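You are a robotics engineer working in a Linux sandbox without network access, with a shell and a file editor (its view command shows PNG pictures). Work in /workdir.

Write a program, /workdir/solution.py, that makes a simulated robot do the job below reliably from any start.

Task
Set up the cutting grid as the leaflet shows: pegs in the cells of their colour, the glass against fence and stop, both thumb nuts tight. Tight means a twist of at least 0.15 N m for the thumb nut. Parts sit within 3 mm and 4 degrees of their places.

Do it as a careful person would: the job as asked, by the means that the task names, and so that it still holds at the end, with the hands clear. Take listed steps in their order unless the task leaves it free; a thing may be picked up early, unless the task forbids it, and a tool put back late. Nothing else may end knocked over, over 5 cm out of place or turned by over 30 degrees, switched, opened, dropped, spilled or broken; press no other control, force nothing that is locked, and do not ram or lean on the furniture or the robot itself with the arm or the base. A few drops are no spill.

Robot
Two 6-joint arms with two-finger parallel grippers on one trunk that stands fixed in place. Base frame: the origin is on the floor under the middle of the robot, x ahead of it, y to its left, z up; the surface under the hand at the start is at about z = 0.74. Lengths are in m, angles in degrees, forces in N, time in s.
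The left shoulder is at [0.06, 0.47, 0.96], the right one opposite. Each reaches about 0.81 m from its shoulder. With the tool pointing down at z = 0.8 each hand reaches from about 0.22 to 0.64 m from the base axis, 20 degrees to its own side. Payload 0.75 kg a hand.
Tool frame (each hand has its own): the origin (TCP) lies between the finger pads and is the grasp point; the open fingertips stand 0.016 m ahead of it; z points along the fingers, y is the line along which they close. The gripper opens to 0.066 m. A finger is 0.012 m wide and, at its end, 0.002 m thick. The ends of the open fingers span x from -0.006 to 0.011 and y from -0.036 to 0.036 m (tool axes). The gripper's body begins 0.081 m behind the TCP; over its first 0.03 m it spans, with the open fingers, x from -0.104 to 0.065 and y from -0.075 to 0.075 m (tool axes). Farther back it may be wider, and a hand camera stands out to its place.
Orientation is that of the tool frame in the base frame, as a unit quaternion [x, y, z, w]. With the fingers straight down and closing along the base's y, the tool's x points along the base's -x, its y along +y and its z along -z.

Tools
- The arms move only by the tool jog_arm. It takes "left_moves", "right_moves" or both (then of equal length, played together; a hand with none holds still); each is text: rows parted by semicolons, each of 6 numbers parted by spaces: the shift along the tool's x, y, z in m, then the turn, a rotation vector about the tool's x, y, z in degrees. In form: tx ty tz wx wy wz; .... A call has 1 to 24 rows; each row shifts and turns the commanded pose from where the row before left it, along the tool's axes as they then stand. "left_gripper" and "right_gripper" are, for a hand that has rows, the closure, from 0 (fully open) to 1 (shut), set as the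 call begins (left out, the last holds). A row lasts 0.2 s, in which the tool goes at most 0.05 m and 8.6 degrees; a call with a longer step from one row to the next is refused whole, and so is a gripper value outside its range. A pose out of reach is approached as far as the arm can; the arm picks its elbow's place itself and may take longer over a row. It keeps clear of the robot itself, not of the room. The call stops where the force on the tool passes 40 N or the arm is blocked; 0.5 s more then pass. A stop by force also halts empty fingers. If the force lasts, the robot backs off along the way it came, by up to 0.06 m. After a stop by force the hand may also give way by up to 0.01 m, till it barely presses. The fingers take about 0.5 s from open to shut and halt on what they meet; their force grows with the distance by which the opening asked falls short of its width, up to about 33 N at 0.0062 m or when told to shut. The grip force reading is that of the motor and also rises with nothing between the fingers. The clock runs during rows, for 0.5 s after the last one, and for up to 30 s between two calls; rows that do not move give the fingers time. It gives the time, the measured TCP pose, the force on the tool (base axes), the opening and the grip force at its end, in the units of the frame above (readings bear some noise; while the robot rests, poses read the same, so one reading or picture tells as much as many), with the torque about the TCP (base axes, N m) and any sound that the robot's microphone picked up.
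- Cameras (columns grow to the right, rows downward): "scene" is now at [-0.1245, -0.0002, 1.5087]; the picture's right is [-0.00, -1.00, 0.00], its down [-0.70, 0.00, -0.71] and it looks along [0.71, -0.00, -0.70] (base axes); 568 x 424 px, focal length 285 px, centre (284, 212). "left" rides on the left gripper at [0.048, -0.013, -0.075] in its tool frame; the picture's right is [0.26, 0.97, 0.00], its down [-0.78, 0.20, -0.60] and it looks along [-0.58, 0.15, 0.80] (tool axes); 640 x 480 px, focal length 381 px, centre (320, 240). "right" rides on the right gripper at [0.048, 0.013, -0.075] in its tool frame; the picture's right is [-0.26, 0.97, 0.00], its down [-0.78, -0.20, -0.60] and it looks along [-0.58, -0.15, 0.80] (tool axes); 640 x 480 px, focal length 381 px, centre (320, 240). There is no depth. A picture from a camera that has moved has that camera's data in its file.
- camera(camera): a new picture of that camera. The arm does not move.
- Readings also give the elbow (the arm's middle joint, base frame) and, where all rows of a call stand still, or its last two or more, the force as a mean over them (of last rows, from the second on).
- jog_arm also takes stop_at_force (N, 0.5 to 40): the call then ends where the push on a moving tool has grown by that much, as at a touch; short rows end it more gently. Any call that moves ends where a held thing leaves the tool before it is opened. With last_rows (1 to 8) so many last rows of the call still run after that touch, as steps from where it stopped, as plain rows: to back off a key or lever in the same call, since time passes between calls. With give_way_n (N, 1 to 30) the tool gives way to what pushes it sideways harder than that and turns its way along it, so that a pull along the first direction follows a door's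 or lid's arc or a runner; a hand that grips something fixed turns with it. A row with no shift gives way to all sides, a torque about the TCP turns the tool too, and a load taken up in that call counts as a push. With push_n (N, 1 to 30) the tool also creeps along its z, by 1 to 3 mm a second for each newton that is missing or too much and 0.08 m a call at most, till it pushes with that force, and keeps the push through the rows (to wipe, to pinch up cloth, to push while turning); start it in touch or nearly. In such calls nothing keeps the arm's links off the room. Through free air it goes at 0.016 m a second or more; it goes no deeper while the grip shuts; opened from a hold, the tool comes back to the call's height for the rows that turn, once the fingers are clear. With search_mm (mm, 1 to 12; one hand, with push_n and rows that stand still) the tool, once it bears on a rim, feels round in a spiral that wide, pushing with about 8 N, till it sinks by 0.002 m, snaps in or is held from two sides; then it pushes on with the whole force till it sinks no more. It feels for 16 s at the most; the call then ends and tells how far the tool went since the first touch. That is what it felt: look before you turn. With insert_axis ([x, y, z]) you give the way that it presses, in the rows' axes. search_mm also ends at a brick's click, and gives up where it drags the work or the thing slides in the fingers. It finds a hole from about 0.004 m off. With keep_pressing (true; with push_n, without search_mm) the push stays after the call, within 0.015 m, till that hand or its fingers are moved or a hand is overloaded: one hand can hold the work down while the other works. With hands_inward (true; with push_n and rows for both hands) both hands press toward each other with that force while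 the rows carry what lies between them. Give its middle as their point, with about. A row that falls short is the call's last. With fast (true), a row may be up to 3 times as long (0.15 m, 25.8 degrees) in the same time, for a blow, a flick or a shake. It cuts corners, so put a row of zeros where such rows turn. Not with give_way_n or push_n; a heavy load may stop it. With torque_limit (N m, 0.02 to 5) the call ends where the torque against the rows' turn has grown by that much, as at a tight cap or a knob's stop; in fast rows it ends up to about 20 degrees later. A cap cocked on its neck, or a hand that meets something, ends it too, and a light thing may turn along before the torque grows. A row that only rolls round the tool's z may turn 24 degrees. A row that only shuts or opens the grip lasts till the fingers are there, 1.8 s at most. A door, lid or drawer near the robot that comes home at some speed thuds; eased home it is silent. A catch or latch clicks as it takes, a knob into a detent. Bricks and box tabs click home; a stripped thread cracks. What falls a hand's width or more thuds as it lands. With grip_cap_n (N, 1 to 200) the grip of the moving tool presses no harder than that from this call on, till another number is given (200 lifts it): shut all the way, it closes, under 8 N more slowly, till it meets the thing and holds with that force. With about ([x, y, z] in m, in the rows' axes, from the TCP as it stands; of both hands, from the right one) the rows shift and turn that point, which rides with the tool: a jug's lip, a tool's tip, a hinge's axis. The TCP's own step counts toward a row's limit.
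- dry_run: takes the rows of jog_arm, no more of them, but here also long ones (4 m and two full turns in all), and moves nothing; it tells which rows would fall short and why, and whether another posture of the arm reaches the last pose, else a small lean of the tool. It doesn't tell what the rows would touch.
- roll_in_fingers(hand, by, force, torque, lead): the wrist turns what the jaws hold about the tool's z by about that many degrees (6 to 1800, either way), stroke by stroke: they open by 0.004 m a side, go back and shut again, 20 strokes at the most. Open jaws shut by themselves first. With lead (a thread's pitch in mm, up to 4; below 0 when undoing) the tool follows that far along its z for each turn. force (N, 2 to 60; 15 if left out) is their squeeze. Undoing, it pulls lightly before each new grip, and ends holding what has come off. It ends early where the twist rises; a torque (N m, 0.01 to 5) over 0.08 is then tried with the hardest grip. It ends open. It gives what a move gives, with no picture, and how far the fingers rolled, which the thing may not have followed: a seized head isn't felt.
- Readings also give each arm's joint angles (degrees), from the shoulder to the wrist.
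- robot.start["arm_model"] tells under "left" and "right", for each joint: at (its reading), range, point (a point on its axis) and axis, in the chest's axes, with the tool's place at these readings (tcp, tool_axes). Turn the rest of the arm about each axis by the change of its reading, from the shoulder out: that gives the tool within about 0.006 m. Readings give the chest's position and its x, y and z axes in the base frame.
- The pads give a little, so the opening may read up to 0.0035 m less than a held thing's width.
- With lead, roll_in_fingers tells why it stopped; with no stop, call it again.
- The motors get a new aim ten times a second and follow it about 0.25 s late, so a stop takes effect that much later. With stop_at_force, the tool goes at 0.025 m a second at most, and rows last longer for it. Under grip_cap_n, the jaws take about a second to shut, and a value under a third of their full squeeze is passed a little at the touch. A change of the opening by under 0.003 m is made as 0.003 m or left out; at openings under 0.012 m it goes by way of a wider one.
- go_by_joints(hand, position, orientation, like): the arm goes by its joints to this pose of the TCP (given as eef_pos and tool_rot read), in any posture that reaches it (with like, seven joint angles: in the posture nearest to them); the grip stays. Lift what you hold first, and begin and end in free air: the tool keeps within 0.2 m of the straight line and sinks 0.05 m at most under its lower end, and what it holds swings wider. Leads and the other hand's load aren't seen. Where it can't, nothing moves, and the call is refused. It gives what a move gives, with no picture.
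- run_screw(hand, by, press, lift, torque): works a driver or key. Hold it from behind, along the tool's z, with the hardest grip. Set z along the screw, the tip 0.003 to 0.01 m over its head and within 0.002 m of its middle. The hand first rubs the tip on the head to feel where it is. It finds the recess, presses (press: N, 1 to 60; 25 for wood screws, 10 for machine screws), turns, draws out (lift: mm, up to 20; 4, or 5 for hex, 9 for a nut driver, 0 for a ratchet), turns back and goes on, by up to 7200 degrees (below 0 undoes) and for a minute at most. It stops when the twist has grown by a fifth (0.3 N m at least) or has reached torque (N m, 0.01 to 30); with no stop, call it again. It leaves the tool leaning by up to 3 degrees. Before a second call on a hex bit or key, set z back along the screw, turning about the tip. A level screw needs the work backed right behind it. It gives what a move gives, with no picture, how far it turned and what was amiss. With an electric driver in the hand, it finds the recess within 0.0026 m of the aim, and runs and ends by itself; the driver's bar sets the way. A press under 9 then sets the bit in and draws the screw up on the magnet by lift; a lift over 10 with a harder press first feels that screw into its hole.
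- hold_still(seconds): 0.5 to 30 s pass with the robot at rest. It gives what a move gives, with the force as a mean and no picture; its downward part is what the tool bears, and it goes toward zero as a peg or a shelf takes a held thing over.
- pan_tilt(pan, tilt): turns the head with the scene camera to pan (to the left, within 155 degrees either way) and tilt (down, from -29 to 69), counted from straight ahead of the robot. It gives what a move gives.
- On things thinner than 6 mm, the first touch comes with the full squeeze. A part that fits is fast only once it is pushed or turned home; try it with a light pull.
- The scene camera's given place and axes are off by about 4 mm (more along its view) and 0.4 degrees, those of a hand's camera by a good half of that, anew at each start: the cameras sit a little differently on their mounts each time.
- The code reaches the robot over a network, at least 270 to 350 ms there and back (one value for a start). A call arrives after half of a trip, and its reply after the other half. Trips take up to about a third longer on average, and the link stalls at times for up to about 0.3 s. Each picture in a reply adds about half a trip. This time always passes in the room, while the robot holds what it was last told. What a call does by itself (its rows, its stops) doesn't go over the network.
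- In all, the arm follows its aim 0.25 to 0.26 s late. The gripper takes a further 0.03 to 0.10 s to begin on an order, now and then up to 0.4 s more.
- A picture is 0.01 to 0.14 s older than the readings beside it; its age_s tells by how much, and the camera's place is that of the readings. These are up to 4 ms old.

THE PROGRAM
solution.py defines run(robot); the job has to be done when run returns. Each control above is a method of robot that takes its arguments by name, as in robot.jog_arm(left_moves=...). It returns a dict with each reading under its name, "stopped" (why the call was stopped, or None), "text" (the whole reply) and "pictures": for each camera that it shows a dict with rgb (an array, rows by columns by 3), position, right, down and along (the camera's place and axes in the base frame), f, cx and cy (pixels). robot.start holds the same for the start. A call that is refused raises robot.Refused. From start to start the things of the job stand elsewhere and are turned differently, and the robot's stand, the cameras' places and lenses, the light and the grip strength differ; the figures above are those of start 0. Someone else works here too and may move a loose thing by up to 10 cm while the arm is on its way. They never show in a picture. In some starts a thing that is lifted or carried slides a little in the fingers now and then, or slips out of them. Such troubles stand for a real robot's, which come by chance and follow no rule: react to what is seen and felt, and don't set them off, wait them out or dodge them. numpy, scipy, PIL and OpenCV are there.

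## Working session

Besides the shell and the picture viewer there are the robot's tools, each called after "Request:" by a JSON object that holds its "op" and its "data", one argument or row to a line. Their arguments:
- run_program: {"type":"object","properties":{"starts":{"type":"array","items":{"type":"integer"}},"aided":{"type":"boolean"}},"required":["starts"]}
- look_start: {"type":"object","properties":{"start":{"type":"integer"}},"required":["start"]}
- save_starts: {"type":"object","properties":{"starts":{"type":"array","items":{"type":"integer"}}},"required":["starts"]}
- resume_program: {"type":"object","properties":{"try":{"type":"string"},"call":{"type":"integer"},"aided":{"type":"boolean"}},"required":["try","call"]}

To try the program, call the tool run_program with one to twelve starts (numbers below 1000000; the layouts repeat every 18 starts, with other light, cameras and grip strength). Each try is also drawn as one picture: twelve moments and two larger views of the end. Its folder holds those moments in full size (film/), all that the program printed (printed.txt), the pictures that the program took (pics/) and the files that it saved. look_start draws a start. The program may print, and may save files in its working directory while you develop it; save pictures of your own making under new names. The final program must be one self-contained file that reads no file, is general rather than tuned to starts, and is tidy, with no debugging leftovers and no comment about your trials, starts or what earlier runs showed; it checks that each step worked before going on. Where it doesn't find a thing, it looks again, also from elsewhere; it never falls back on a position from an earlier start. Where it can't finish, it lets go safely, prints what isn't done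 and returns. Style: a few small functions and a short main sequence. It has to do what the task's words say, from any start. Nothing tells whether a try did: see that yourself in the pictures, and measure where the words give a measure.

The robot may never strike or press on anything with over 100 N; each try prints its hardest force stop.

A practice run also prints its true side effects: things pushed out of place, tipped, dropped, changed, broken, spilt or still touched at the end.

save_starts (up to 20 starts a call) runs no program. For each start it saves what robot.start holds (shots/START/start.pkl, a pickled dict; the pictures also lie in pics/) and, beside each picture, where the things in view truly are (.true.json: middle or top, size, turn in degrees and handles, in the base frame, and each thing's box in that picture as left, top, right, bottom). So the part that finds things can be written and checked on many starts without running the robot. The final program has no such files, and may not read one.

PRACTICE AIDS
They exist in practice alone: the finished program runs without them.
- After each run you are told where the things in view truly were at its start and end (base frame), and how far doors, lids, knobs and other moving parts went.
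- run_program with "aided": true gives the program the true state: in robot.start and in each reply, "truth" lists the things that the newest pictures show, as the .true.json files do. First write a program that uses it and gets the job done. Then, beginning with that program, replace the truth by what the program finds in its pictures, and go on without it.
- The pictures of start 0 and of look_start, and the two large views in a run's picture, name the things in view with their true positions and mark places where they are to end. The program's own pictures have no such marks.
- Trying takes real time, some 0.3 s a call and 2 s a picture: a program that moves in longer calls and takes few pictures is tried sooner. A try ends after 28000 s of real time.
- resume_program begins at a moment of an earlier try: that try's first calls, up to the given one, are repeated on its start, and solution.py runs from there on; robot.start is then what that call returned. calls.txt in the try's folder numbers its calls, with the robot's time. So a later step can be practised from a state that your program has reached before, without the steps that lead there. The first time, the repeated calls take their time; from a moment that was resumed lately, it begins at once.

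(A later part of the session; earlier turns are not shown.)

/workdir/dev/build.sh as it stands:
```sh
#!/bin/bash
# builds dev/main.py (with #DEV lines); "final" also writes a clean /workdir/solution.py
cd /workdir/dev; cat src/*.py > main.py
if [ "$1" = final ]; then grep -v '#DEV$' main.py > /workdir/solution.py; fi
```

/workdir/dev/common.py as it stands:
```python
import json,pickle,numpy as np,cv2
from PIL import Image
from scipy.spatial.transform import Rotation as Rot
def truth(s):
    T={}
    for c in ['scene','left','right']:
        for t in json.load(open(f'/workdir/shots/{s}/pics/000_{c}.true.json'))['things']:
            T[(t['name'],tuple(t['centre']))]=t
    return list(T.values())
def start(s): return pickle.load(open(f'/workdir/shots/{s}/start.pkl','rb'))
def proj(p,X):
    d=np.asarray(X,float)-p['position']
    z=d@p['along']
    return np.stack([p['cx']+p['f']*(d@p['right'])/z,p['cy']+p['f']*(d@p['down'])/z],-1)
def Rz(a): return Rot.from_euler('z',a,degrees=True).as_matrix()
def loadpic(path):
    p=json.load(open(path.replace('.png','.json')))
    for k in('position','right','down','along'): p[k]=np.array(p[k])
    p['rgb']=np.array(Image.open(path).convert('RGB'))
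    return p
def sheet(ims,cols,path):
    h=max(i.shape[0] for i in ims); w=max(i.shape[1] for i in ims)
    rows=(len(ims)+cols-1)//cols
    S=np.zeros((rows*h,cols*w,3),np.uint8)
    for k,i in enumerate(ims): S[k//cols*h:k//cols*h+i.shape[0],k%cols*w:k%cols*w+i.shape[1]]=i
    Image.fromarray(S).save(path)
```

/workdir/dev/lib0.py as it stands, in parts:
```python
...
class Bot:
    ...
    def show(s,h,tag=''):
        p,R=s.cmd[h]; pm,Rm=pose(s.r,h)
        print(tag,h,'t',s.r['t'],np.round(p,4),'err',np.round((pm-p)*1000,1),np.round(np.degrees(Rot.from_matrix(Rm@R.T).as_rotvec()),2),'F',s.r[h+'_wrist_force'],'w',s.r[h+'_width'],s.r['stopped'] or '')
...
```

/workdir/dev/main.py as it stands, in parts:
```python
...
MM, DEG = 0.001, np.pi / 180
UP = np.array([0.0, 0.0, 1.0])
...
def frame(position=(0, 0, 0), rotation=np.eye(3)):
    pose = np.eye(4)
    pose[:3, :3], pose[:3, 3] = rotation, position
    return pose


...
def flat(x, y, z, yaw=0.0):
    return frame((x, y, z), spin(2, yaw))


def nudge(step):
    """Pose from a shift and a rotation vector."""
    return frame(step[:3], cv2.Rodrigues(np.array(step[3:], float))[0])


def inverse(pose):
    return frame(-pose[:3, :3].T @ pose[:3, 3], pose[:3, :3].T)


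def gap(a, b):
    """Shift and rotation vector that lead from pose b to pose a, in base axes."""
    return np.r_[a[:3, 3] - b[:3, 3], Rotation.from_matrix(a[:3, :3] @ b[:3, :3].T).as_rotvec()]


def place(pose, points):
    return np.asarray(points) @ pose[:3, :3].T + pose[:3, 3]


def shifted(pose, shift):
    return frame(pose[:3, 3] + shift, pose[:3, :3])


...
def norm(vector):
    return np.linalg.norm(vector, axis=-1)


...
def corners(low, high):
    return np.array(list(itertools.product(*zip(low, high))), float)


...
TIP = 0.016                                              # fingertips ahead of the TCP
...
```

View /workdir/dev/v.png

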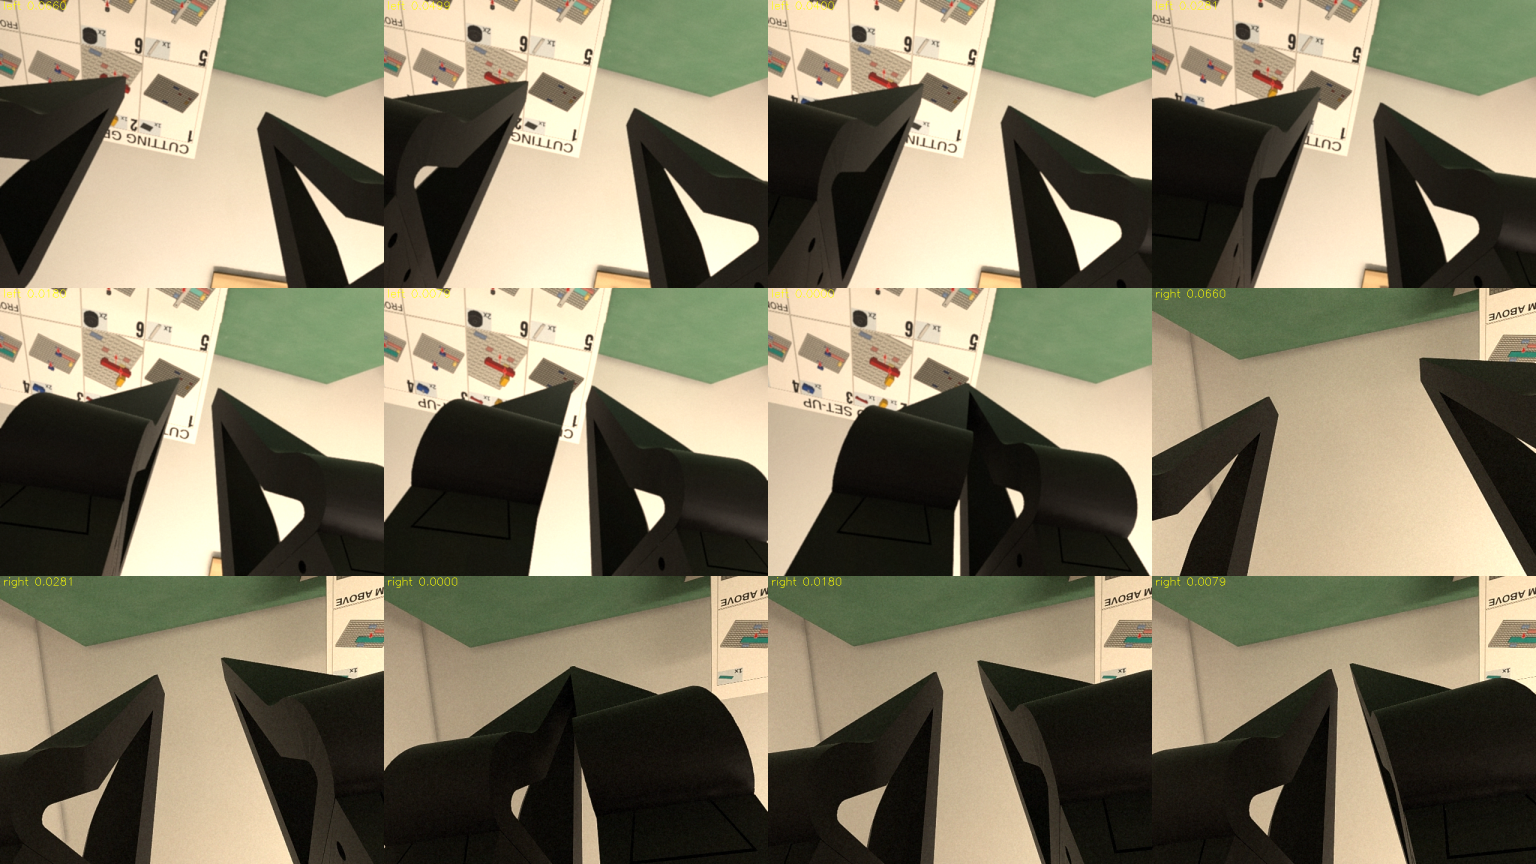

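```bash
cd /workdir; grep -v 'grid fit' runs/013_start0/printed.txt | head -18
```

```text
{'left_eef_pos': [0.4348, 0.0639, 0.8126], 'left_tool_rot': [0.244, 0.97, 0.006, -0.01], 'left_wrist_force': [-12.1, 13.2, 1.7], 'left_ft_torque': [0.18, 0.04, -0.03], 'left_width': 0.066, 'left_gripper_force': 0.1, 'left_joint angles': [47.3, 51.2, 0.0, 56.1, 0.1, 74.2, 18.9], 'left_elbow': [0.2439, 0.271, 1.1019]}
hold read [-3.6  2.3 -8.1] [0.81 0.86 0.05] cam [-3.3   1.74 -7.9 ] [0.78 0.8  0.09] seen [-3.3   1.74 -7.9 ] [0.78 0.8  0.09]
hold read [-3.5  2.2 -8.2] [0.78 0.75 0.05] cam [-3.07  1.73 -7.98] [0.78 0.78 0.1 ] seen [-3.12  1.68 -7.95] [0.78 0.78 0.1 ]
hold read [-3.3  2.2 -8.3] [0.78 0.75 0.05] cam [-2.96  1.62 -8.08] [0.77 0.77 0.1 ] seen [-2.99  1.65 -8.05] [0.77 0.77 0.1 ]
hold read [-3.2  2.1 -8.4] [0.78 0.75 0.05] cam [-2.86  1.63 -8.17] [0.78 0.77 0.1 ] seen [-2.89  1.64 -8.16] [0.77 0.77 0.1 ]
hold read [-3.1  2.1 -8.5] [0.78 0.75 0.05] cam [-2.76  1.64 -8.27] [0.78 0.77 0.1 ] seen [-2.81  1.64 -8.28] [0.78 0.77 0.1 ]
hold read [-3.1  2.2 -8.6] [0.78 0.75 0.05] cam [-2.87  1.79 -8.49] [0.81 0.78 0.12] seen [-2.76  1.66 -8.42] [0.79 0.78 0.1 ]
zero read [-3.   2.1 -8.8] [0.81 0.86 0.05] cam [-2.77  1.8  -8.59] [0.82 0.78 0.12] seen [-2.73  1.68 -8.55] [0.8  0.78 0.1 ]
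zero read [-3.   2.1 -8.9] [0.81 0.86 0.05] cam [-2.78  1.92 -8.7 ] [0.83 0.79 0.12] seen [-2.7   1.71 -8.71] [0.81 0.77 0.1 ]
zero read [-3.   2.1 -9.1] [0.81 0.86 0.05] cam [-2.79  1.93 -8.8 ] [0.84 0.79 0.12] seen [-2.68  1.73 -8.84] [0.82 0.79 0.1 ]
zero read [-3.   2.2 -9.2] [0.89 0.72 0.05] cam [-2.79  1.94 -9.01] [0.85 0.8  0.12] seen [-2.67  1.77 -8.97] [0.83 0.79 0.1 ]
zero read [-3.   2.2 -9.3] [0.89 0.72 0.05] cam [-2.68  1.93 -9.2 ] [0.85 0.79 0.11] seen [-2.66  1.8  -9.11] [0.84 0.8  0.1 ]
zero read [-2.6  2.4 -9.4] [0.89 0.72 0.05] cam [-2.7   1.95 -9.31] [0.86 0.8  0.11] seen [-2.66  1.83 -9.24] [0.85 0.8  0.1 ]
roll read [-2.6  2.5 -9.5] [0.89 0.72 0.05] cam [-2.7   1.96 -9.52] [0.87 0.8  0.11] seen [-2.66  1.85 -9.38] [0.87 0.81 0.1 ]
roll read [-2.6  2.5 -9.6] [0.89 0.72 0.05] cam [-2.71  2.07 -9.63] [0.88 0.81 0.11] seen [-2.65  1.9  -9.51] [0.87 0.82 0.1 ]
roll read [-2.6  2.5 -9.8] [0.89 0.72 0.05] cam [-2.72  2.08 -9.73] [0.89 0.82 0.11] seen [-2.66  1.93 -9.64] [0.89 0.83 0.1 ]
roll read [-2.6  2.6 -9.9] [0.89 0.72 0.05] cam [-2.74  2.2  -9.95] [0.9  0.83 0.11] seen [-2.67  1.97 -9.78] [0.9  0.83 0.1 ]
roll read [ -2.7   2.6 -10.1] [0.92 0.83 0.05] cam [ -2.75   2.21 -10.16] [0.91 0.84 0.11] seen [-2.68  2.   -9.9 ] [0.91 0.85 0.1 ]
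```

```bash
cd /workdir; cat > dev/t8.py <<'EOF'
from common import *
from main import *
log,pics=pickle.load(open('/workdir/runs/012_start0/log.pkl','rb'))
S=.5
data=[]
for s,w,p,l in pics:
    m=(cv2.GaussianBlur(p['rgb'],(0,0),1).max(2)<(62 if s=='left' else 55)).astype(np.uint8)
    m=cv2.morphologyEx(m,cv2.MORPH_OPEN,np.ones((5,5)))
    n,lab,st,_=cv2.connectedComponentsWithStats(m); m=np.isin(lab,[k for k in range(1,n) if st[k,4]>8000]).astype(np.uint8)
    m[-1]=1; m[:,0]=np.maximum.accumulate(m[:,0])*0+m[:,0]
    from scipy.ndimage import binary_fill_holes
    h=m.copy(); h[-1]=m[-2]
    data.append((w,cv2.resize(h,None,fx=S,fy=S,interpolation=cv2.INTER_NEAREST),inverse(l),p['f']))
def pieces(x):
    a0,a1,t0,b0,b1,t1,c0,c1,t2,z2,d1,z3=x*MM
    blade=np.r_[corners((a0,0,TIP),(a1,t0,TIP)),corners((b0,0,-.05),(b1,t1,-.05))]
    base=np.r_[corners((c0,0,-.075),(d1,t2,z3)),corners((c0,0,-.075),(c1,t2,z2))]
    return blade,base
def render(x,w,L,f):
    m=np.zeros((int(480*S),int(640*S)),np.uint8)
    for P in pieces(x):
        for sg in(1,-1):
            c=place(L,(P+[0,w/2,0])*[1,sg,1]); uv=(f*c[:,:2]/np.maximum(c[:,2:],.002)+[319.5,239.5])*S
            cv2.fillConvexPoly(m,cv2.convexHull((uv*16).astype(np.int32)),1,shift=4)
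    return m
def cost(x):
    c=0
    for w,m,L,f in data:
        r=render(x,w,L,f); wt=np.linspace(3,.5,len(m))[:,None]
        c+=(wt*(m>r)).sum()*5+(wt*(r>m)).sum()
    return c
x=np.array([-4,4,2,-20,20,20,-20,20,40,-45,30,-55.]); best=cost(x); rng=np.random.default_rng(0)
for it in range(5000):
    y=x+rng.normal(size=len(x))*(rng.random(len(x))<.3)*rng.choice([.3,1,3]); c=cost(y)
    if c<best: x,best=y,c
print(x.round(1),best)
ims=[]
for (w,m,L,f),(s,_,p,_) in list(zip(data,pics)):
    im=cv2.resize(np.clip(p['rgb']*1.6,0,255).astype(np.uint8),None,fx=S,fy=S); cs,_=cv2.findContours(render(x,w,L,f),cv2.RETR_LIST,cv2.CHAIN_APPROX_NONE); cv2.drawContours(im,cs,-1,(255,0,0)); ims.append(im)
sheet(ims[:7:2]+ims[7::2],4,'v.png')
EOF
cd dev; time python t8.py
```

```text
[  9.5  -4.2   6.2 -15.2  24.   32.  -11.5  24.4  31.4 -38.6  21.4 -35.7] 130639.14225941424
real	0m29.894s
user	0m29.767s
sys	0m0.204s
```

View /workdir/dev/v.png

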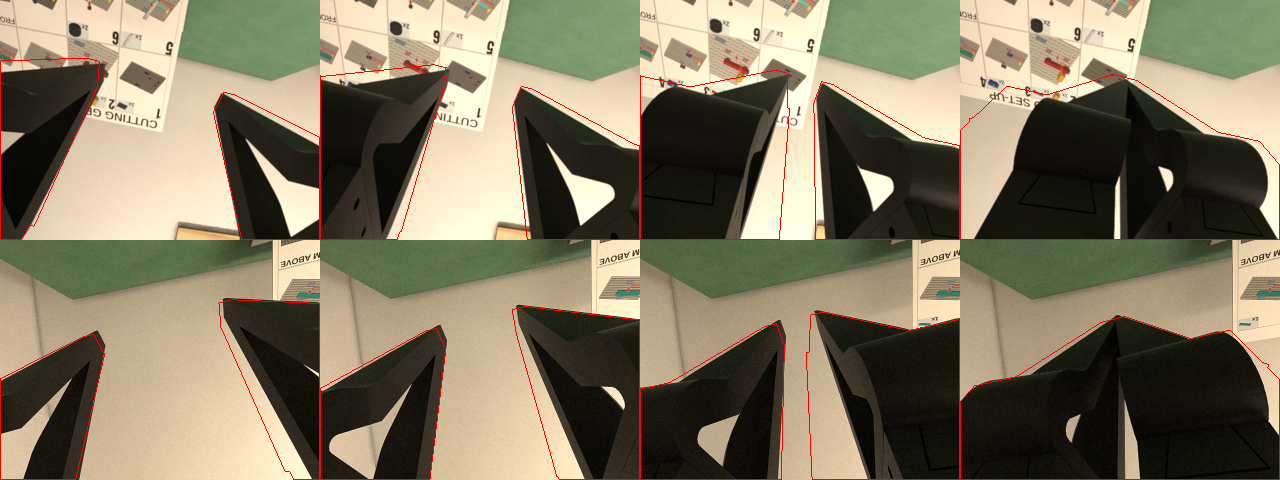

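```bash
cd /workdir/dev; cat > t9.py <<'EOF'
from common import *
import collections
np.set_printoptions(suppress=True,precision=2,linewidth=200)
S=collections.defaultdict(list)
for s in range(54):
    st=start(s)
    for c in('left','right','scene'):
        p=st['pictures'][c]; im=cv2.GaussianBlur(p['rgb'].astype(np.float32),(0,0),1 if c!='scene' else .3); L=np.log(im+8)
        gr=(L[...,1]-(L[...,0]+L[...,2])/2>.18)&(L[...,1]-L[...,0]>.08)&(L[...,1]-L[...,2]>.08)&(im[...,1]>45)
        if gr.sum()<3000: continue
        tab=np.median(L[gr],0); S['table',c=='scene'].append([tab[0]-tab[1],tab[2]-tab[1],tab[1]])
        D=L-tab
        for t in json.load(open(f'/workdir/shots/{s}/pics/000_{c}.true.json'))['things']:
            n=t['name']; b=t.get('box')
            if not b or min(b)<=0 or b[2]>=im.shape[1] or b[3]>=im.shape[0] or n[:3] in('waf','cut','str'): continue
            X=np.array(t['centre']); X[2]=t['foot_top_z'][1]-(.013 if 'foot' in n else 0)
            uv=proj(p,X); r=(14 if c!='scene' else 2); u,v=int(uv[0]),int(uv[1])
            if c!='scene':
                r=int(.25*min(b[2]-b[0],b[3]-b[1],40))
            P=D[max(v-r,0):v+r+1,max(u-r,0):u+r+1].reshape(-1,3)
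            d=norm=np.linalg.norm(P-P.mean(1,keepdims=True),axis=1); P=P[d>=np.percentile(d,60)]
            m=np.median(P,0); S[n,c=='scene'].append([m[0]-m[1],m[2]-m[1],m[1]])
for k,v in sorted(S.items()):
    v=np.array(v); print(k,len(v),*[np.percentile(v[:,i],[0,10,50,90,100]) for i in range(3)])
EOF
python t9.py
```

```text
('bar foot', False) 63 [-0.3  -0.18 -0.05  0.02  0.27] [0.   0.02 0.61 0.77 0.8 ] [-1.39 -0.85 -0.17 -0.02  0.13]
('bar foot', True) 108 [-0.61 -0.25 -0.11 -0.06  0.06] [0.56 0.67 0.72 0.77 0.88] [-1.16 -0.61 -0.28 -0.06  0.13]
('glass stop', False) 49 [-0.03 -0.    0.43  0.47  0.48] [-1.42 -1.25 -0.83  0.    0.14] [-1.41 -0.73 -0.    0.44  0.5 ]
('glass stop', True) 53 [0.39 0.44 0.47 0.49 0.52] [-2.01 -1.57 -1.01 -0.81 -0.64] [-0.65 -0.16  0.54  0.61  0.62]
('guide bar', False) 50 [-0.01  0.    0.27  0.28  0.28] [-0.01  0.01  0.17  0.18  0.2 ] [-1.16 -0.04  0.33  0.45  0.51]
('guide bar', True) 54 [0.24 0.26 0.27 0.28 0.3 ] [0.15 0.15 0.17 0.18 0.22] [-1.37  0.03  0.26  0.34  0.43]
('long teal glass strip', False) 51 [-1.09 -0.85  0.22  0.33  0.4 ] [-0.13  0.09  0.18  0.19  0.21] [-1.84 -1.54 -0.36  0.28  0.36]
('long teal glass strip', True) 54 [-1.06 -0.93 -0.85 -0.78 -0.72] [0.17 0.18 0.19 0.2  0.21] [0.29 0.34 0.38 0.43 0.48]
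('squaring fence', False) 32 [0.02 0.04 1.05 1.26 1.31] [-0.05  0.02  0.1   0.15  0.17] [-1.41 -1.22 -0.38 -0.09  0.05]
('squaring fence', True) 54 [0.92 1.16 1.23 1.3  1.39] [-0.09  0.04  0.09  0.11  0.12] [-0.98 -0.64 -0.37 -0.31 -0.21]
('table', False) 108 [-0.35 -0.3  -0.25 -0.2  -0.17] [-0.34 -0.29 -0.24 -0.19 -0.15] [4.34 4.49 4.64 4.8  4.91]
('table', True) 54 [-0.32 -0.29 -0.25 -0.2  -0.12] [-0.37 -0.29 -0.24 -0.19 -0.16] [4.36 4.46 4.55 4.68 4.81]
('thumb nut', False) 92 [-0.03 -0.02  0.11  0.26  0.28] [-0.01 -0.    0.08  0.21  0.22] [-1.58 -0.73 -0.34  0.1   0.17]
('thumb nut', True) 102 [0.1  0.17 0.22 0.26 0.28] [0.07 0.12 0.17 0.21 0.23] [-0.99 -0.81 -0.74 -0.64 -0.58]
```

```bash
cd /workdir/dev; python - <<'EOF'
from common import *
for s in range(18):
    for t in truth(s):
        if 'leaf' in t['name']: print(s,{k:v for k,v in t.items() if k not in('name',)})
EOF
cat > src/c_view.py <<'EOF'
# ---------------------------------------------------------------- pictures

PALETTE = {"table": (-0.27, -0.18), "grey": (0, 0), "wood": (0.25, -0.4), "red": (0.9, -0.09),
           "yellow": (0.2, -1.1), "blue": (-0.37, 0.54), "teal": (-1.0, 0)}   # log R/G and log B/G
FINGER = np.r_[corners((-6, 0, 16), (11, 6, 16)), corners((-15, 0, -70), (25, 36, -36))] * MM


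def camera_pose(picture):
    axes = np.c_[picture["right"], picture["down"], picture["along"]]
    return frame(picture["position"], Rotation.from_matrix(axes).as_matrix())


def white_level(picture):
    """Log colour that a grey as bright as the green table has in this camera."""
    level = np.log(cv2.GaussianBlur(np.float32(picture["rgb"]), (0, 0), 1) + 8).reshape(-1, 3)
    green = (level[:, 1] - level[:, [0, 2]].max(1) > 0.08) & (level[:, 1] > 4)
    return np.median(level[green], 0) - np.insert(PALETTE["table"], 1, 0)


class View:
    """A picture with the pose of its camera and a mask of what the fingers hide."""

    def __init__(self, picture, camera, white, tool=None, width=0):
        self.rgb = cv2.GaussianBlur(np.float32(picture["rgb"]), (0, 0), 0.7 if tool is not None else 0.4)
        self.focal, self.centre = picture["f"], np.array([picture["cx"], picture["cy"]]) - 0.5
        self.camera, self.tool = camera, tool
        level = np.float32(np.log(self.rgb + 8) - white)
        self.light, tint = level.mean(2), level[..., ::2] - level[..., 1:2]
        self.unlike = {name: norm(tint - np.float32(value)) for name, value in PALETTE.items()}
        self.hidden = np.zeros(self.light.shape, np.uint8)
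        if tool is not None:
            fingers = [place(tool, (FINGER + [0, width / 2, 0]) * [1, side, 1]) for side in (1, -1)]
            near = cv2.dilate(self.cover(fingers), np.ones((25, 25)))
            dark = cv2.morphologyEx(np.uint8(self.like("black") + (self.light < -1) > 0.3), cv2.MORPH_CLOSE, np.ones((5, 5)))
            self.hidden = cv2.dilate(cv2.morphologyEx(dark, cv2.MORPH_OPEN, np.ones((7, 7))) & near, np.ones((7, 7)))

    def like(self, colour):
        """Map from 0 to 1 of how surely each pixel has this colour."""
        if colour in ("black", "steel"):
            return self.like("grey") * np.clip(0.5 + (self.light + 0.25) * (5 if colour == "steel" else -5), 0, 1)
        rival = np.min([far for name, far in self.unlike.items() if name != colour], 0)
        return np.clip(0.5 + 4 * (rival - self.unlike[colour]), 0, 1)

    def pixels(self, points):
        local = place(inverse(self.camera), points)
        return self.focal * local[..., :2] / np.maximum(local[..., 2:], 0.002) + self.centre

    def ground(self, uv, height):
        """Points at this height that these pixels show."""
        rays = np.c_[(uv - self.centre) / self.focal, np.ones(len(uv))] @ self.camera[:3, :3].T
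        return self.camera[:3, 3] + rays * (height - self.camera[2, 3]) / np.minimum(rays[:, 2:], -1e-3)

    def cover(self, solids):
        """Mask of the pixels that these convex solids cover."""
        mask = np.zeros(self.light.shape, np.uint8)
        for points in solids:
            cv2.fillConvexPoly(mask, cv2.convexHull(np.int32(self.pixels(points) * 16)), 1, shift=4)
        return mask

    def sample(self, image, points):
        return pick(image, self.pixels(points))

    def clear(self, uv):
        inside = (uv > 3).all(-1) & (uv < np.array(self.hidden.shape[::-1]) - 4).all(-1)
        return inside & (pick(self.hidden, uv, 0) == 0)

    def sees(self, points):
        return self.clear(self.pixels(points))

    def rates(self, pose, points, directions):
        """Picture normals of edges of a model, and their pixel shift per nudge of its pose."""
        local = place(inverse(self.camera) @ pose, points)
        rotation = (inverse(self.camera) @ pose)[:3, :3]
        plane = np.cross(local, directions @ rotation.T)
        plane /= np.maximum(norm(plane[:, :2]), 1e-9)[:, None]
        pull = self.focal / local[:, 2:] * plane @ rotation
        return plane[:, :2], np.c_[pull, np.cross(points, pull)]


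def pick(image, uv, order=1):
    if image.ndim == 3:
        return np.stack([pick(image[..., k], uv, order) for k in range(image.shape[2])], -1)
    return map_coordinates(image, [uv[..., 1], uv[..., 0]], order=order, mode="nearest")


def peak(response, offsets):
    """Place and height of the maximum in each row, between the samples."""
    k = np.clip(response.argmax(1), 1, len(offsets) - 2)
    left, top, right = (response[np.arange(len(k)), k + d] for d in (-1, 0, 1))
    between = np.clip((left - right) / np.minimum(2 * (left - 2 * top + right), -1e-9), -1, 1)
    return offsets[k] + between * (offsets[1] - offsets[0]), top * (top >= np.maximum(left, right))


def robust_step(rates, shifts, weights, scale, stiffness, home):
    """Nudge that explains most of the pixel shifts, held by springs toward the nudge home."""
    step = np.zeros(6)
    for width in (1, 1, 0.6, 0.4, 0.4):
        w = weights / (1 + ((shifts - rates @ step) / np.maximum(scale * width, 0.5))**2)**2
        step = np.linalg.solve(rates.T @ (rates * w[:, None]) + np.diag(stiffness),
                               rates.T @ (w * shifts) + stiffness * home)
    return step


EOF
cat > src/e_parts.py <<'EOF'
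# ---------------------------------------------------------------- the parts

def box(length, width, low, high, x=0):
    return np.array([(1, 1), (-1, 1), (-1, -1), (1, -1)]) * [length / 2, width / 2] + [x, 0], low, high


def disc(diameter, low, high, x=0):
    angles = (np.arange(12) + 0.5) * 30 * DEG
    return np.c_[np.cos(angles), np.sin(angles)] * diameter / 2 + [x, 0], low, high


class Shape:
    """Upright prisms in mm, the origin under their middle: their edges, and what else they hide."""

    def __init__(self, colour, prisms, holes=(), extras=()):
        self.colour = colour
        self.solids = [np.array([(*p, z) for p in ring for z in (low, high)]) * MM
                       for ring, low, high in (*prisms, *extras)]
        self.size = np.ptp(np.concatenate(self.solids), axis=0)
        rows = []
        for k, (ring, low, high) in enumerate([*prisms, *((ring[::-1], low, high) for ring, low, high in holes)]):
            ring = np.c_[ring, np.zeros(len(ring))]
            sides = np.cross(np.roll(ring, -1, 0) - ring, UP)
            sides /= norm(sides)[:, None]
            for a, b, side, before in zip(ring, np.roll(ring, -1, 0), sides, np.roll(sides, 1, 0)):
                for p, q, other in ((a + high * UP, b + high * UP, UP), (a + low * UP, b + low * UP, -UP),
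                                    (a + low * UP, a + high * UP, before)):
                    count = int(norm(q - p) / 1.5 + 0.5)
                    rows += [(*(p + (q - p) * (n + 0.5) / count) * MM, *side, *other, k == 0, k >= len(prisms))
                             for n in range(count)]
        rows = np.array(rows)
        self.points, self.faces = rows[:, :3], rows[:, 3:9].reshape(-1, 2, 3)
        self.main, self.hole = rows[:, 9] > 0, rows[:, 10] > 0

    def edges(self, view, pose):
        """Visible edge points, picture normals pointing off the part, rates, and which are rims."""
        sight = place(inverse(pose), view.camera[:3, 3]) - self.points
        front = np.einsum("nkd,nd->nk", self.faces, sight) > 0
        normals, rates = view.rates(pose, self.points, np.cross(self.faces[:, 0], self.faces[:, 1]))
        outward = np.sign(np.sum(rates[:, :3] * self.faces.sum(1), 1))[:, None]
        beyond = view.pixels(place(pose, self.points)) + 2.5 * normals * outward
        covered = pick(view.cover([place(pose, solid) for solid in self.solids]), beyond, 0) > 0
        rim = (front[:, 0] != front[:, 1]) & (self.hole | ~covered)
        keep = (rim | front.all(1) & self.main & covered) & (sight @ pose[:3, :3].T @ view.camera[:3, 2] < -0.02)
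        return self.points[keep], (normals * outward)[keep], (rates * outward)[keep], rim[keep]


PEG = 15.4
SHAPES = {
    "stop": Shape("yellow", [box(40, 18, 10, 26), box(PEG, PEG, 0, 10, -9), box(PEG, PEG, 0, 10, 9)]),
    "fence": Shape("red", [box(100, 18, 10, 24), box(PEG, PEG, 0, 10, -36), box(PEG, PEG, 0, 10, 36)]),
    "foot": Shape("blue", [box(40, 22, 10, 22), box(PEG, PEG, 0, 10, -9), box(PEG, PEG, 0, 10, 9)], extras=[disc(6, 22, 35)]),
    "glass": Shape("teal", [box(170, 50, 0, 3)]),
    "bar": Shape("steel", [box(194, 24, 13.9, 14)], holes=[disc(7, 13.9, 14, -81), disc(7, 13.9, 14, 81)]),
    "nut": Shape("black", [disc(28, 2, 16)], holes=[disc(6, 15.9, 16)]),
}


def search(view, shape, poses, shifts, margin=2 * MM):
    """Of these poses, each with these shifts, the one whose rim best parts colour from ground."""
    like = view.like(shape.colour)
    best, found = -1, poses[0]
    for pose in poses:
        points, normals, rates, rim = shape.edges(view, pose)
        chosen = np.flatnonzero(rim)[::max(rim.sum() // 60, 1)]
        uv = view.pixels(place(pose, points[chosen]) + shifts[:, None])
        across = normals[chosen] * np.maximum(margin * norm(rates[chosen, :3]), 1)[:, None]
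        seen = view.clear(uv)
        contrast = pick(like, uv - across) - pick(like, uv + across)
        scores = np.sum(contrast * seen, 1) / np.maximum(seen.sum(1), 0.5 * len(chosen) + 1)
        if scores.max() > best:
            best, found = scores.max(), shifted(pose, shifts[scores.argmax()])
    return found, best


def refine(view, shape, guess, slack):
    """Fit the edges, each freedom held within about its slack; also the share that fits."""
    pose, like = guess, view.like(shape.colour)
    for reach in (10, 7, 5, 3, 3, 2):
        points, normals, rates, rim = shape.edges(view, pose)
        offsets = np.arange(-reach, reach + 0.1, 0.5)
        uv = view.pixels(place(pose, points))[:, None] + normals[:, None] * offsets[:, None]
        ahead = normals[:, None]
        inner, outer = pick(view.rgb, uv - ahead), pick(view.rgb, uv + ahead)
        beyond = pick(like, uv + 3 * ahead)
        strength = (norm(inner - outer) / (norm(inner + outer) + 60) * pick(like, uv - 3 * ahead)
                    * np.where(rim[:, None], 1 - 0.8 * beyond, beyond) * view.clear(uv))
        shifts, strength = peak(strength, offsets)
        step = robust_step(rates, shifts, strength > 0.012, reach / 1.5, 4 / np.square(slack),
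                           gap(inverse(pose) @ guess, np.eye(4)))
        pose = pose @ nudge(step)
    fits = (strength > 0.012) & (np.abs(shifts - rates @ step) < 1.2)
    seen = view.clear(uv[:, len(offsets) // 2]) & rim
    view.debug = (uv[:, len(offsets) // 2], normals, shifts, fits, seen, points)  #DEV
    return pose, np.sum(fits & seen) / max(seen.sum(), 25)


EOF
./build.sh
cat > t10.py <<'EOF'
from common import *
from main import *
np.set_printoptions(suppress=True,precision=2,linewidth=200)
L=pickle.load(open('/workdir/runs/005_start0/log.pkl','rb')); st=start(0)
W={c:white_level(st['pictures'][c]) for c in('left','right')}
NAME={'squaring fence':'fence','glass stop':'stop','bar foot':'foot','long teal glass strip':'glass','guide bar':'bar','thumb nut':'nut'}
def draw(v,shape,pose,S=3,pad=25):
    pts,n,r,rim=shape.edges(v,pose); uv=v.pixels(place(pose,pts))
    lo=np.clip(uv.min(0)-pad,0,None).astype(int); hi=np.minimum(uv.max(0)+pad,[639,479]).astype(int)
    im=np.clip(v.rgb*1.5,0,255).astype(np.uint8); im[v.hidden>0]//=2; im[v.hidden>0,2]+=40
    S=min(5,520/max(hi-lo)); im=cv2.resize(im[lo[1]:hi[1],lo[0]:hi[0]],None,fx=S,fy=S,interpolation=cv2.INTER_CUBIC)
    for p,k in zip(uv,rim): cv2.circle(im,tuple(np.int32(((p-lo+.5)*S-.5)*16)),16,(255,255,255) if k else (0,255,255),-1,cv2.LINE_AA,4)
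    return im
if __name__=='__main__':
  ims=[]; fits=[]
  for e in L:
    if e[0]=='pic' and e[1]!='scene' and e[2] in NAME:
        _,c,name,p,r,T=e; k=NAME[name]
        tool=frame(r[c+'_eef_pos'],Rotation.from_quat(r[c+'_tool_rot']).as_matrix())
        v=View(p,camera_pose(p),W[c],tool,r[c+'_width'])
        cand=[t for t in T if t['name']==name]
        if not cand: continue
        t=min(cand,key=lambda t:norm(np.subtract(t['centre'],tool[:3,3]+.05*tool[:3,2])))
        g=flat(*t['centre'][:2],t['foot_top_z'][0],(t['yaw']+(90 if k in('stop','bar') else 0))*DEG)
        sp=np.arange(-30,31,2)*MM; shifts=np.array([(x,y,z) for x in sp for y in sp for z in(-.005,0,.005)])
        pose,sc=search(v,SHAPES[k],[g@flat(0,0,0,a*DEG) for a in(-8,-4,0,4,8)],shifts)
        for _ in range(3): pose,share=refine(v,SHAPES[k],pose,[.01]*3+[.1]*3)
        print(len(ims),k,round(sc,2),round(share,2),gap(pose,g)*[1e3,1e3,1e3,57,57,57]); ims.append(draw(v,SHAPES[k],pose)); fits.append((k,v,pose))
  pickle.dump(fits,open('/tmp/fits.pkl','wb'))
  sheet([ims[i] for i in(0,1,4,6,8,13,14,19,21,22,24,26)],4,'v.png')
EOF
time python t10.py
```

```text
1 {'centre': [0.748, 0.165, 0.873], 'size': [0.42, 0.193, 0.265], 'yaw': -98.0, 'tilt': 0, 'foot_top_z': [0.74, 1.005], 'box': [418, 261, 640, 480]}
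9 {'centre': [0.752, -0.008, 0.873], 'size': [0.42, 0.193, 0.265], 'yaw': -92.0, 'tilt': 0, 'foot_top_z': [0.74, 1.005], 'box': [305, 301, 621, 480]}
10 {'centre': [0.743, -0.09, 0.873], 'size': [0.42, 0.193, 0.265], 'yaw': -80.0, 'tilt': 0, 'foot_top_z': [0.74, 1.005], 'box': [381, 264, 640, 480]}
15 {'centre': [0.718, -0.017, 0.873], 'size': [0.42, 0.193, 0.265], 'yaw': -97.0, 'tilt': 0, 'foot_top_z': [0.74, 1.005], 'box': [333, 238, 640, 480]}
16 {'centre': [0.736, 0.013, 0.873], 'size': [0.42, 0.193, 0.265], 'yaw': -109.0, 'tilt': 0, 'foot_top_z': [0.74, 1.005], 'box': [479, 265, 640, 307]}
17 {'centre': [0.782, 0.054, 0.873], 'size': [0.42, 0.193, 0.265], 'yaw': -74.0, 'tilt': 0, 'foot_top_z': [0.74, 1.005], 'box': [380, 245, 640, 480]}
0 fence 0.92 0.82 [  7.94 -13.65  -3.34  -4.28   0.79  -0.47]
1 fence 0.99 0.85 [11.47 -6.95 -3.94 -3.29 -1.44  2.15]
2 fence 0.95 0.6 [15.66 16.35 -8.75  0.93 -2.48  1.83]
3 fence 0.97 0.8 [ 1.19 17.27 -5.58  2.46 -0.1   0.52]
4 stop 0.99 0.88 [  4.69 -13.55  -3.22  -4.47  -0.33  -1.4 ]
5 stop 0.93 0.76 [11.17 -6.01 -3.28 -1.78 -2.11  2.37]
6 stop 0.99 0.95 [17.27 13.29 -5.66  0.55 -3.62  2.36]
7 stop 1.0 0.72 [ 8.9  20.88 -7.41  1.02 -3.6   0.62]
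8 foot 0.92 0.7 [  4.94 -12.06  -0.8   -2.39   0.34   1.06]
9 foot 0.99 0.91 [ 16.51 -12.97  -3.74  -5.06  -2.46   2.71]
10 foot 1.0 0.81 [10.11 -7.88 -5.95 -1.6  -0.81  0.71]
11 foot 1.0 0.94 [10.49 15.59 -8.79  1.35 -1.84  1.56]
12 foot 0.9 0.87 [ -5.16  -5.1  -10.31   2.91   0.56  -2.88]
13 foot 0.98 0.9 [-0.04 -2.31 -6.01  3.    0.05 -5.6 ]
14 foot 0.92 0.76 [ 8.27 -2.37  0.61  1.54  0.15 -5.27]
15 foot 0.98 0.92 [ 3.64 10.52  0.6   3.81  1.31 -3.14]
16 glass 0.42 1.0 [-2.9  -6.49 -3.25 -0.48  0.15  1.25]
17 glass 1.0 0.94 [ 2.23 -4.74 -5.18 -0.62  1.58  0.68]
18 glass 0.95 0.98 [ 4.57  5.89 -8.41  0.59  0.48  1.61]
19 glass 0.98 0.94 [ 2.01 15.94 -4.12  1.98  0.17  3.36]
20 bar 0.89 1.0 [-10.38   1.9   -9.07   2.28   0.91  -3.59]
21 bar 0.99 0.99 [-8.18 -3.48 -6.71  1.95  0.63 -3.75]
22 bar 0.9 1.0 [ -0.68 -12.05   0.85   1.37   0.01  -5.14]
23 bar 0.99 1.0 [ 7.35 -3.44  2.18  1.92 -0.46 -5.09]
24 nut 0.5 0.77 [ -2.63  -2.92 -13.01   1.11   1.17  -9.73]
25 nut 0.61 0.7 [ 2.38 -2.76 -8.96  1.74 -0.33  5.  ]
26 nut 0.56 0.66 [ 7.95 -2.07  0.41  2.76 -1.75 -7.41]
27 nut 0.48 0.38 [ 8.43 24.63 -6.86 -6.91  7.58  5.98]
28 nut 0.68 0.72 [ 2.97 -2.66 -9.15  1.94 -0.84  6.43]
29 nut 0.61 0.79 [ 6.15 -2.79  1.03  1.86 -0.6   5.65]
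30 nut 0.52 0.69 [  5.46   1.18   6.74   2.98   1.34 -14.29]
real	0m15.028s
user	0m13.170s
sys	0m2.003s
```

View /workdir/dev/v.png

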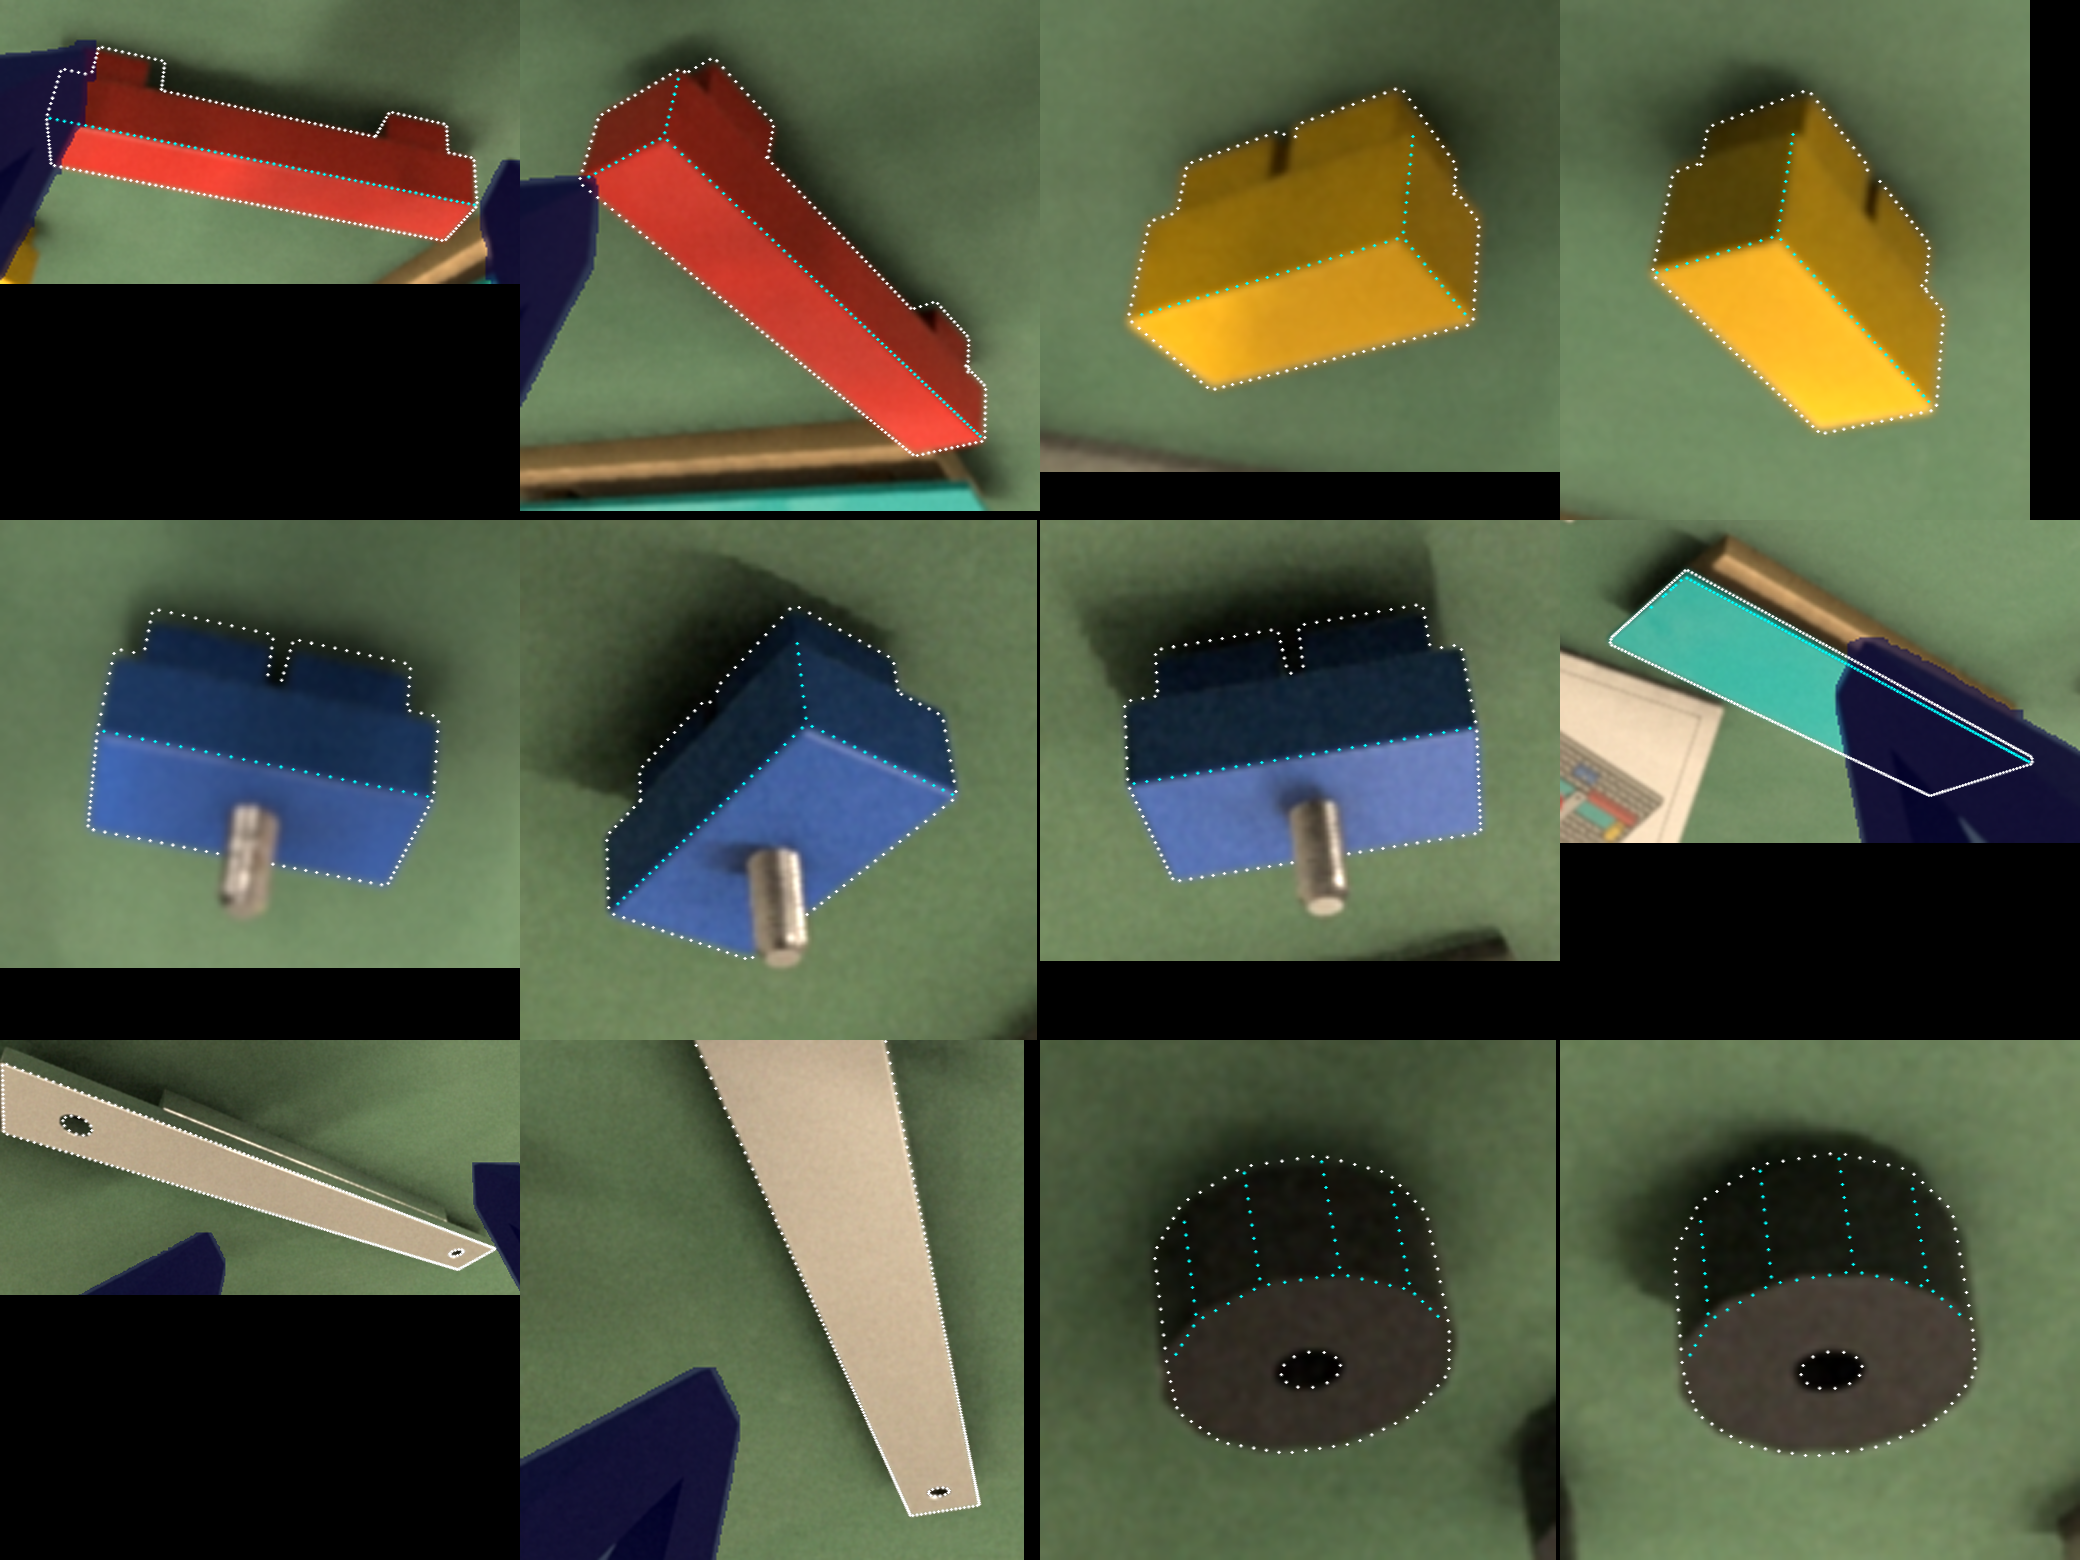

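```bash
cd /workdir/dev; cat > t11.py <<'EOF'
from t10 import *
fits=pickle.load(open('/tmp/fits.pkl','rb'))
make={'stop':(lambda a,b,l,h,w,L:Shape('yellow',[box(L,w,l,h),box(a,b,0,l,-9),box(a,b,0,l,9)]),[15.4,15.4,10,26,18,40]),
'fence':(lambda a,b,l,h,w,x:Shape('red',[box(100,w,l,h),box(a,b,0,l,-x),box(a,b,0,l,x)]),[15,15,10,24,18,36]),
'foot':(lambda a,b,l,h,w:Shape('blue',[box(40,w,l,h),box(a,b,0,l,-9),box(a,b,0,l,9)],extras=[disc(6,22,35)]),[15.4,15.4,10,22,22]),
'bar':(lambda d,x,w:Shape('steel',[box(194,w,13.9,14)],holes=[disc(d,13.9,14,-x),disc(d,13.9,14,x)]),[7,81,24]),
'nut':(lambda d,l:Shape('black',[disc(28,l,16)],holes=[disc(d,15.9,16)]),[6.5,2])}
def cost(k,x):
    sh=make[k][0](*x); c=n=0
    for kk,v,p in fits:
        if kk!=k: continue
        p,share=refine(v,sh,p,[.01]*3+[.1]*3); uv,nn,s,f,seen,pts=v.debug
        c+=np.minimum(np.where(f,s**2,1.5),1.5)[seen].sum(); n+=seen.sum()
    return c/n
for k in make:
    x=np.array(make[k][1],float); best=cost(k,x)
    for step in(1,.5,.25):
        for i in range(len(x)):
            for sg in(1,-1):
                while True:
                    y=x.copy(); y[i]+=sg*step; c=cost(k,y)
                    if c<best: x,best=y,c
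                    else: break
    print(k,x,round(best,3),flush=True)
EOF
time python t11.py
```

```text
stop [15.4  14.9   9.25 25.   18.   40.  ] 0.313
fence [17.25 13.   10.25 24.   17.75 36.  ] 0.307
foot [15.15 14.9   9.25 20.75 22.  ] 0.176
bar [ 7.   81.   24.25] 0.043
nut [6.5  3.75] 0.482
real	0m16.239s
user	0m15.903s
sys	0m0.523s
```

```bash
cd /workdir/dev; python - <<'EOF'
from t10 import *
fits=pickle.load(open('/tmp/fits.pkl','rb'))
ims=[]
for k,v,p in fits[:4]:
    for x in(-.036,.036):
        uv=v.pixels(place(p,[x,0,.006])); u,w=int(uv[0]),int(uv[1])
        im=np.pad(np.clip(255*(v.rgb/160)**.6,0,255).astype(np.uint8),((60,60),(60,60),(0,0)))[w+20:w+100,u+20:u+100]
        im=cv2.resize(im,None,fx=4,fy=4,interpolation=cv2.INTER_CUBIC)
        for c in place(p,corners((x-.0077,-.0077,0),(x+.0077,.0077,.01))):
            q=(v.pixels(c)-[u-40,w-40]+.5)*4; cv2.circle(im,(int(q[0]),int(q[1])),2,(255,255,255),-1)
        ims.append(im)
sheet(ims,4,'v.png')
EOF
```

```text
(no output)
```

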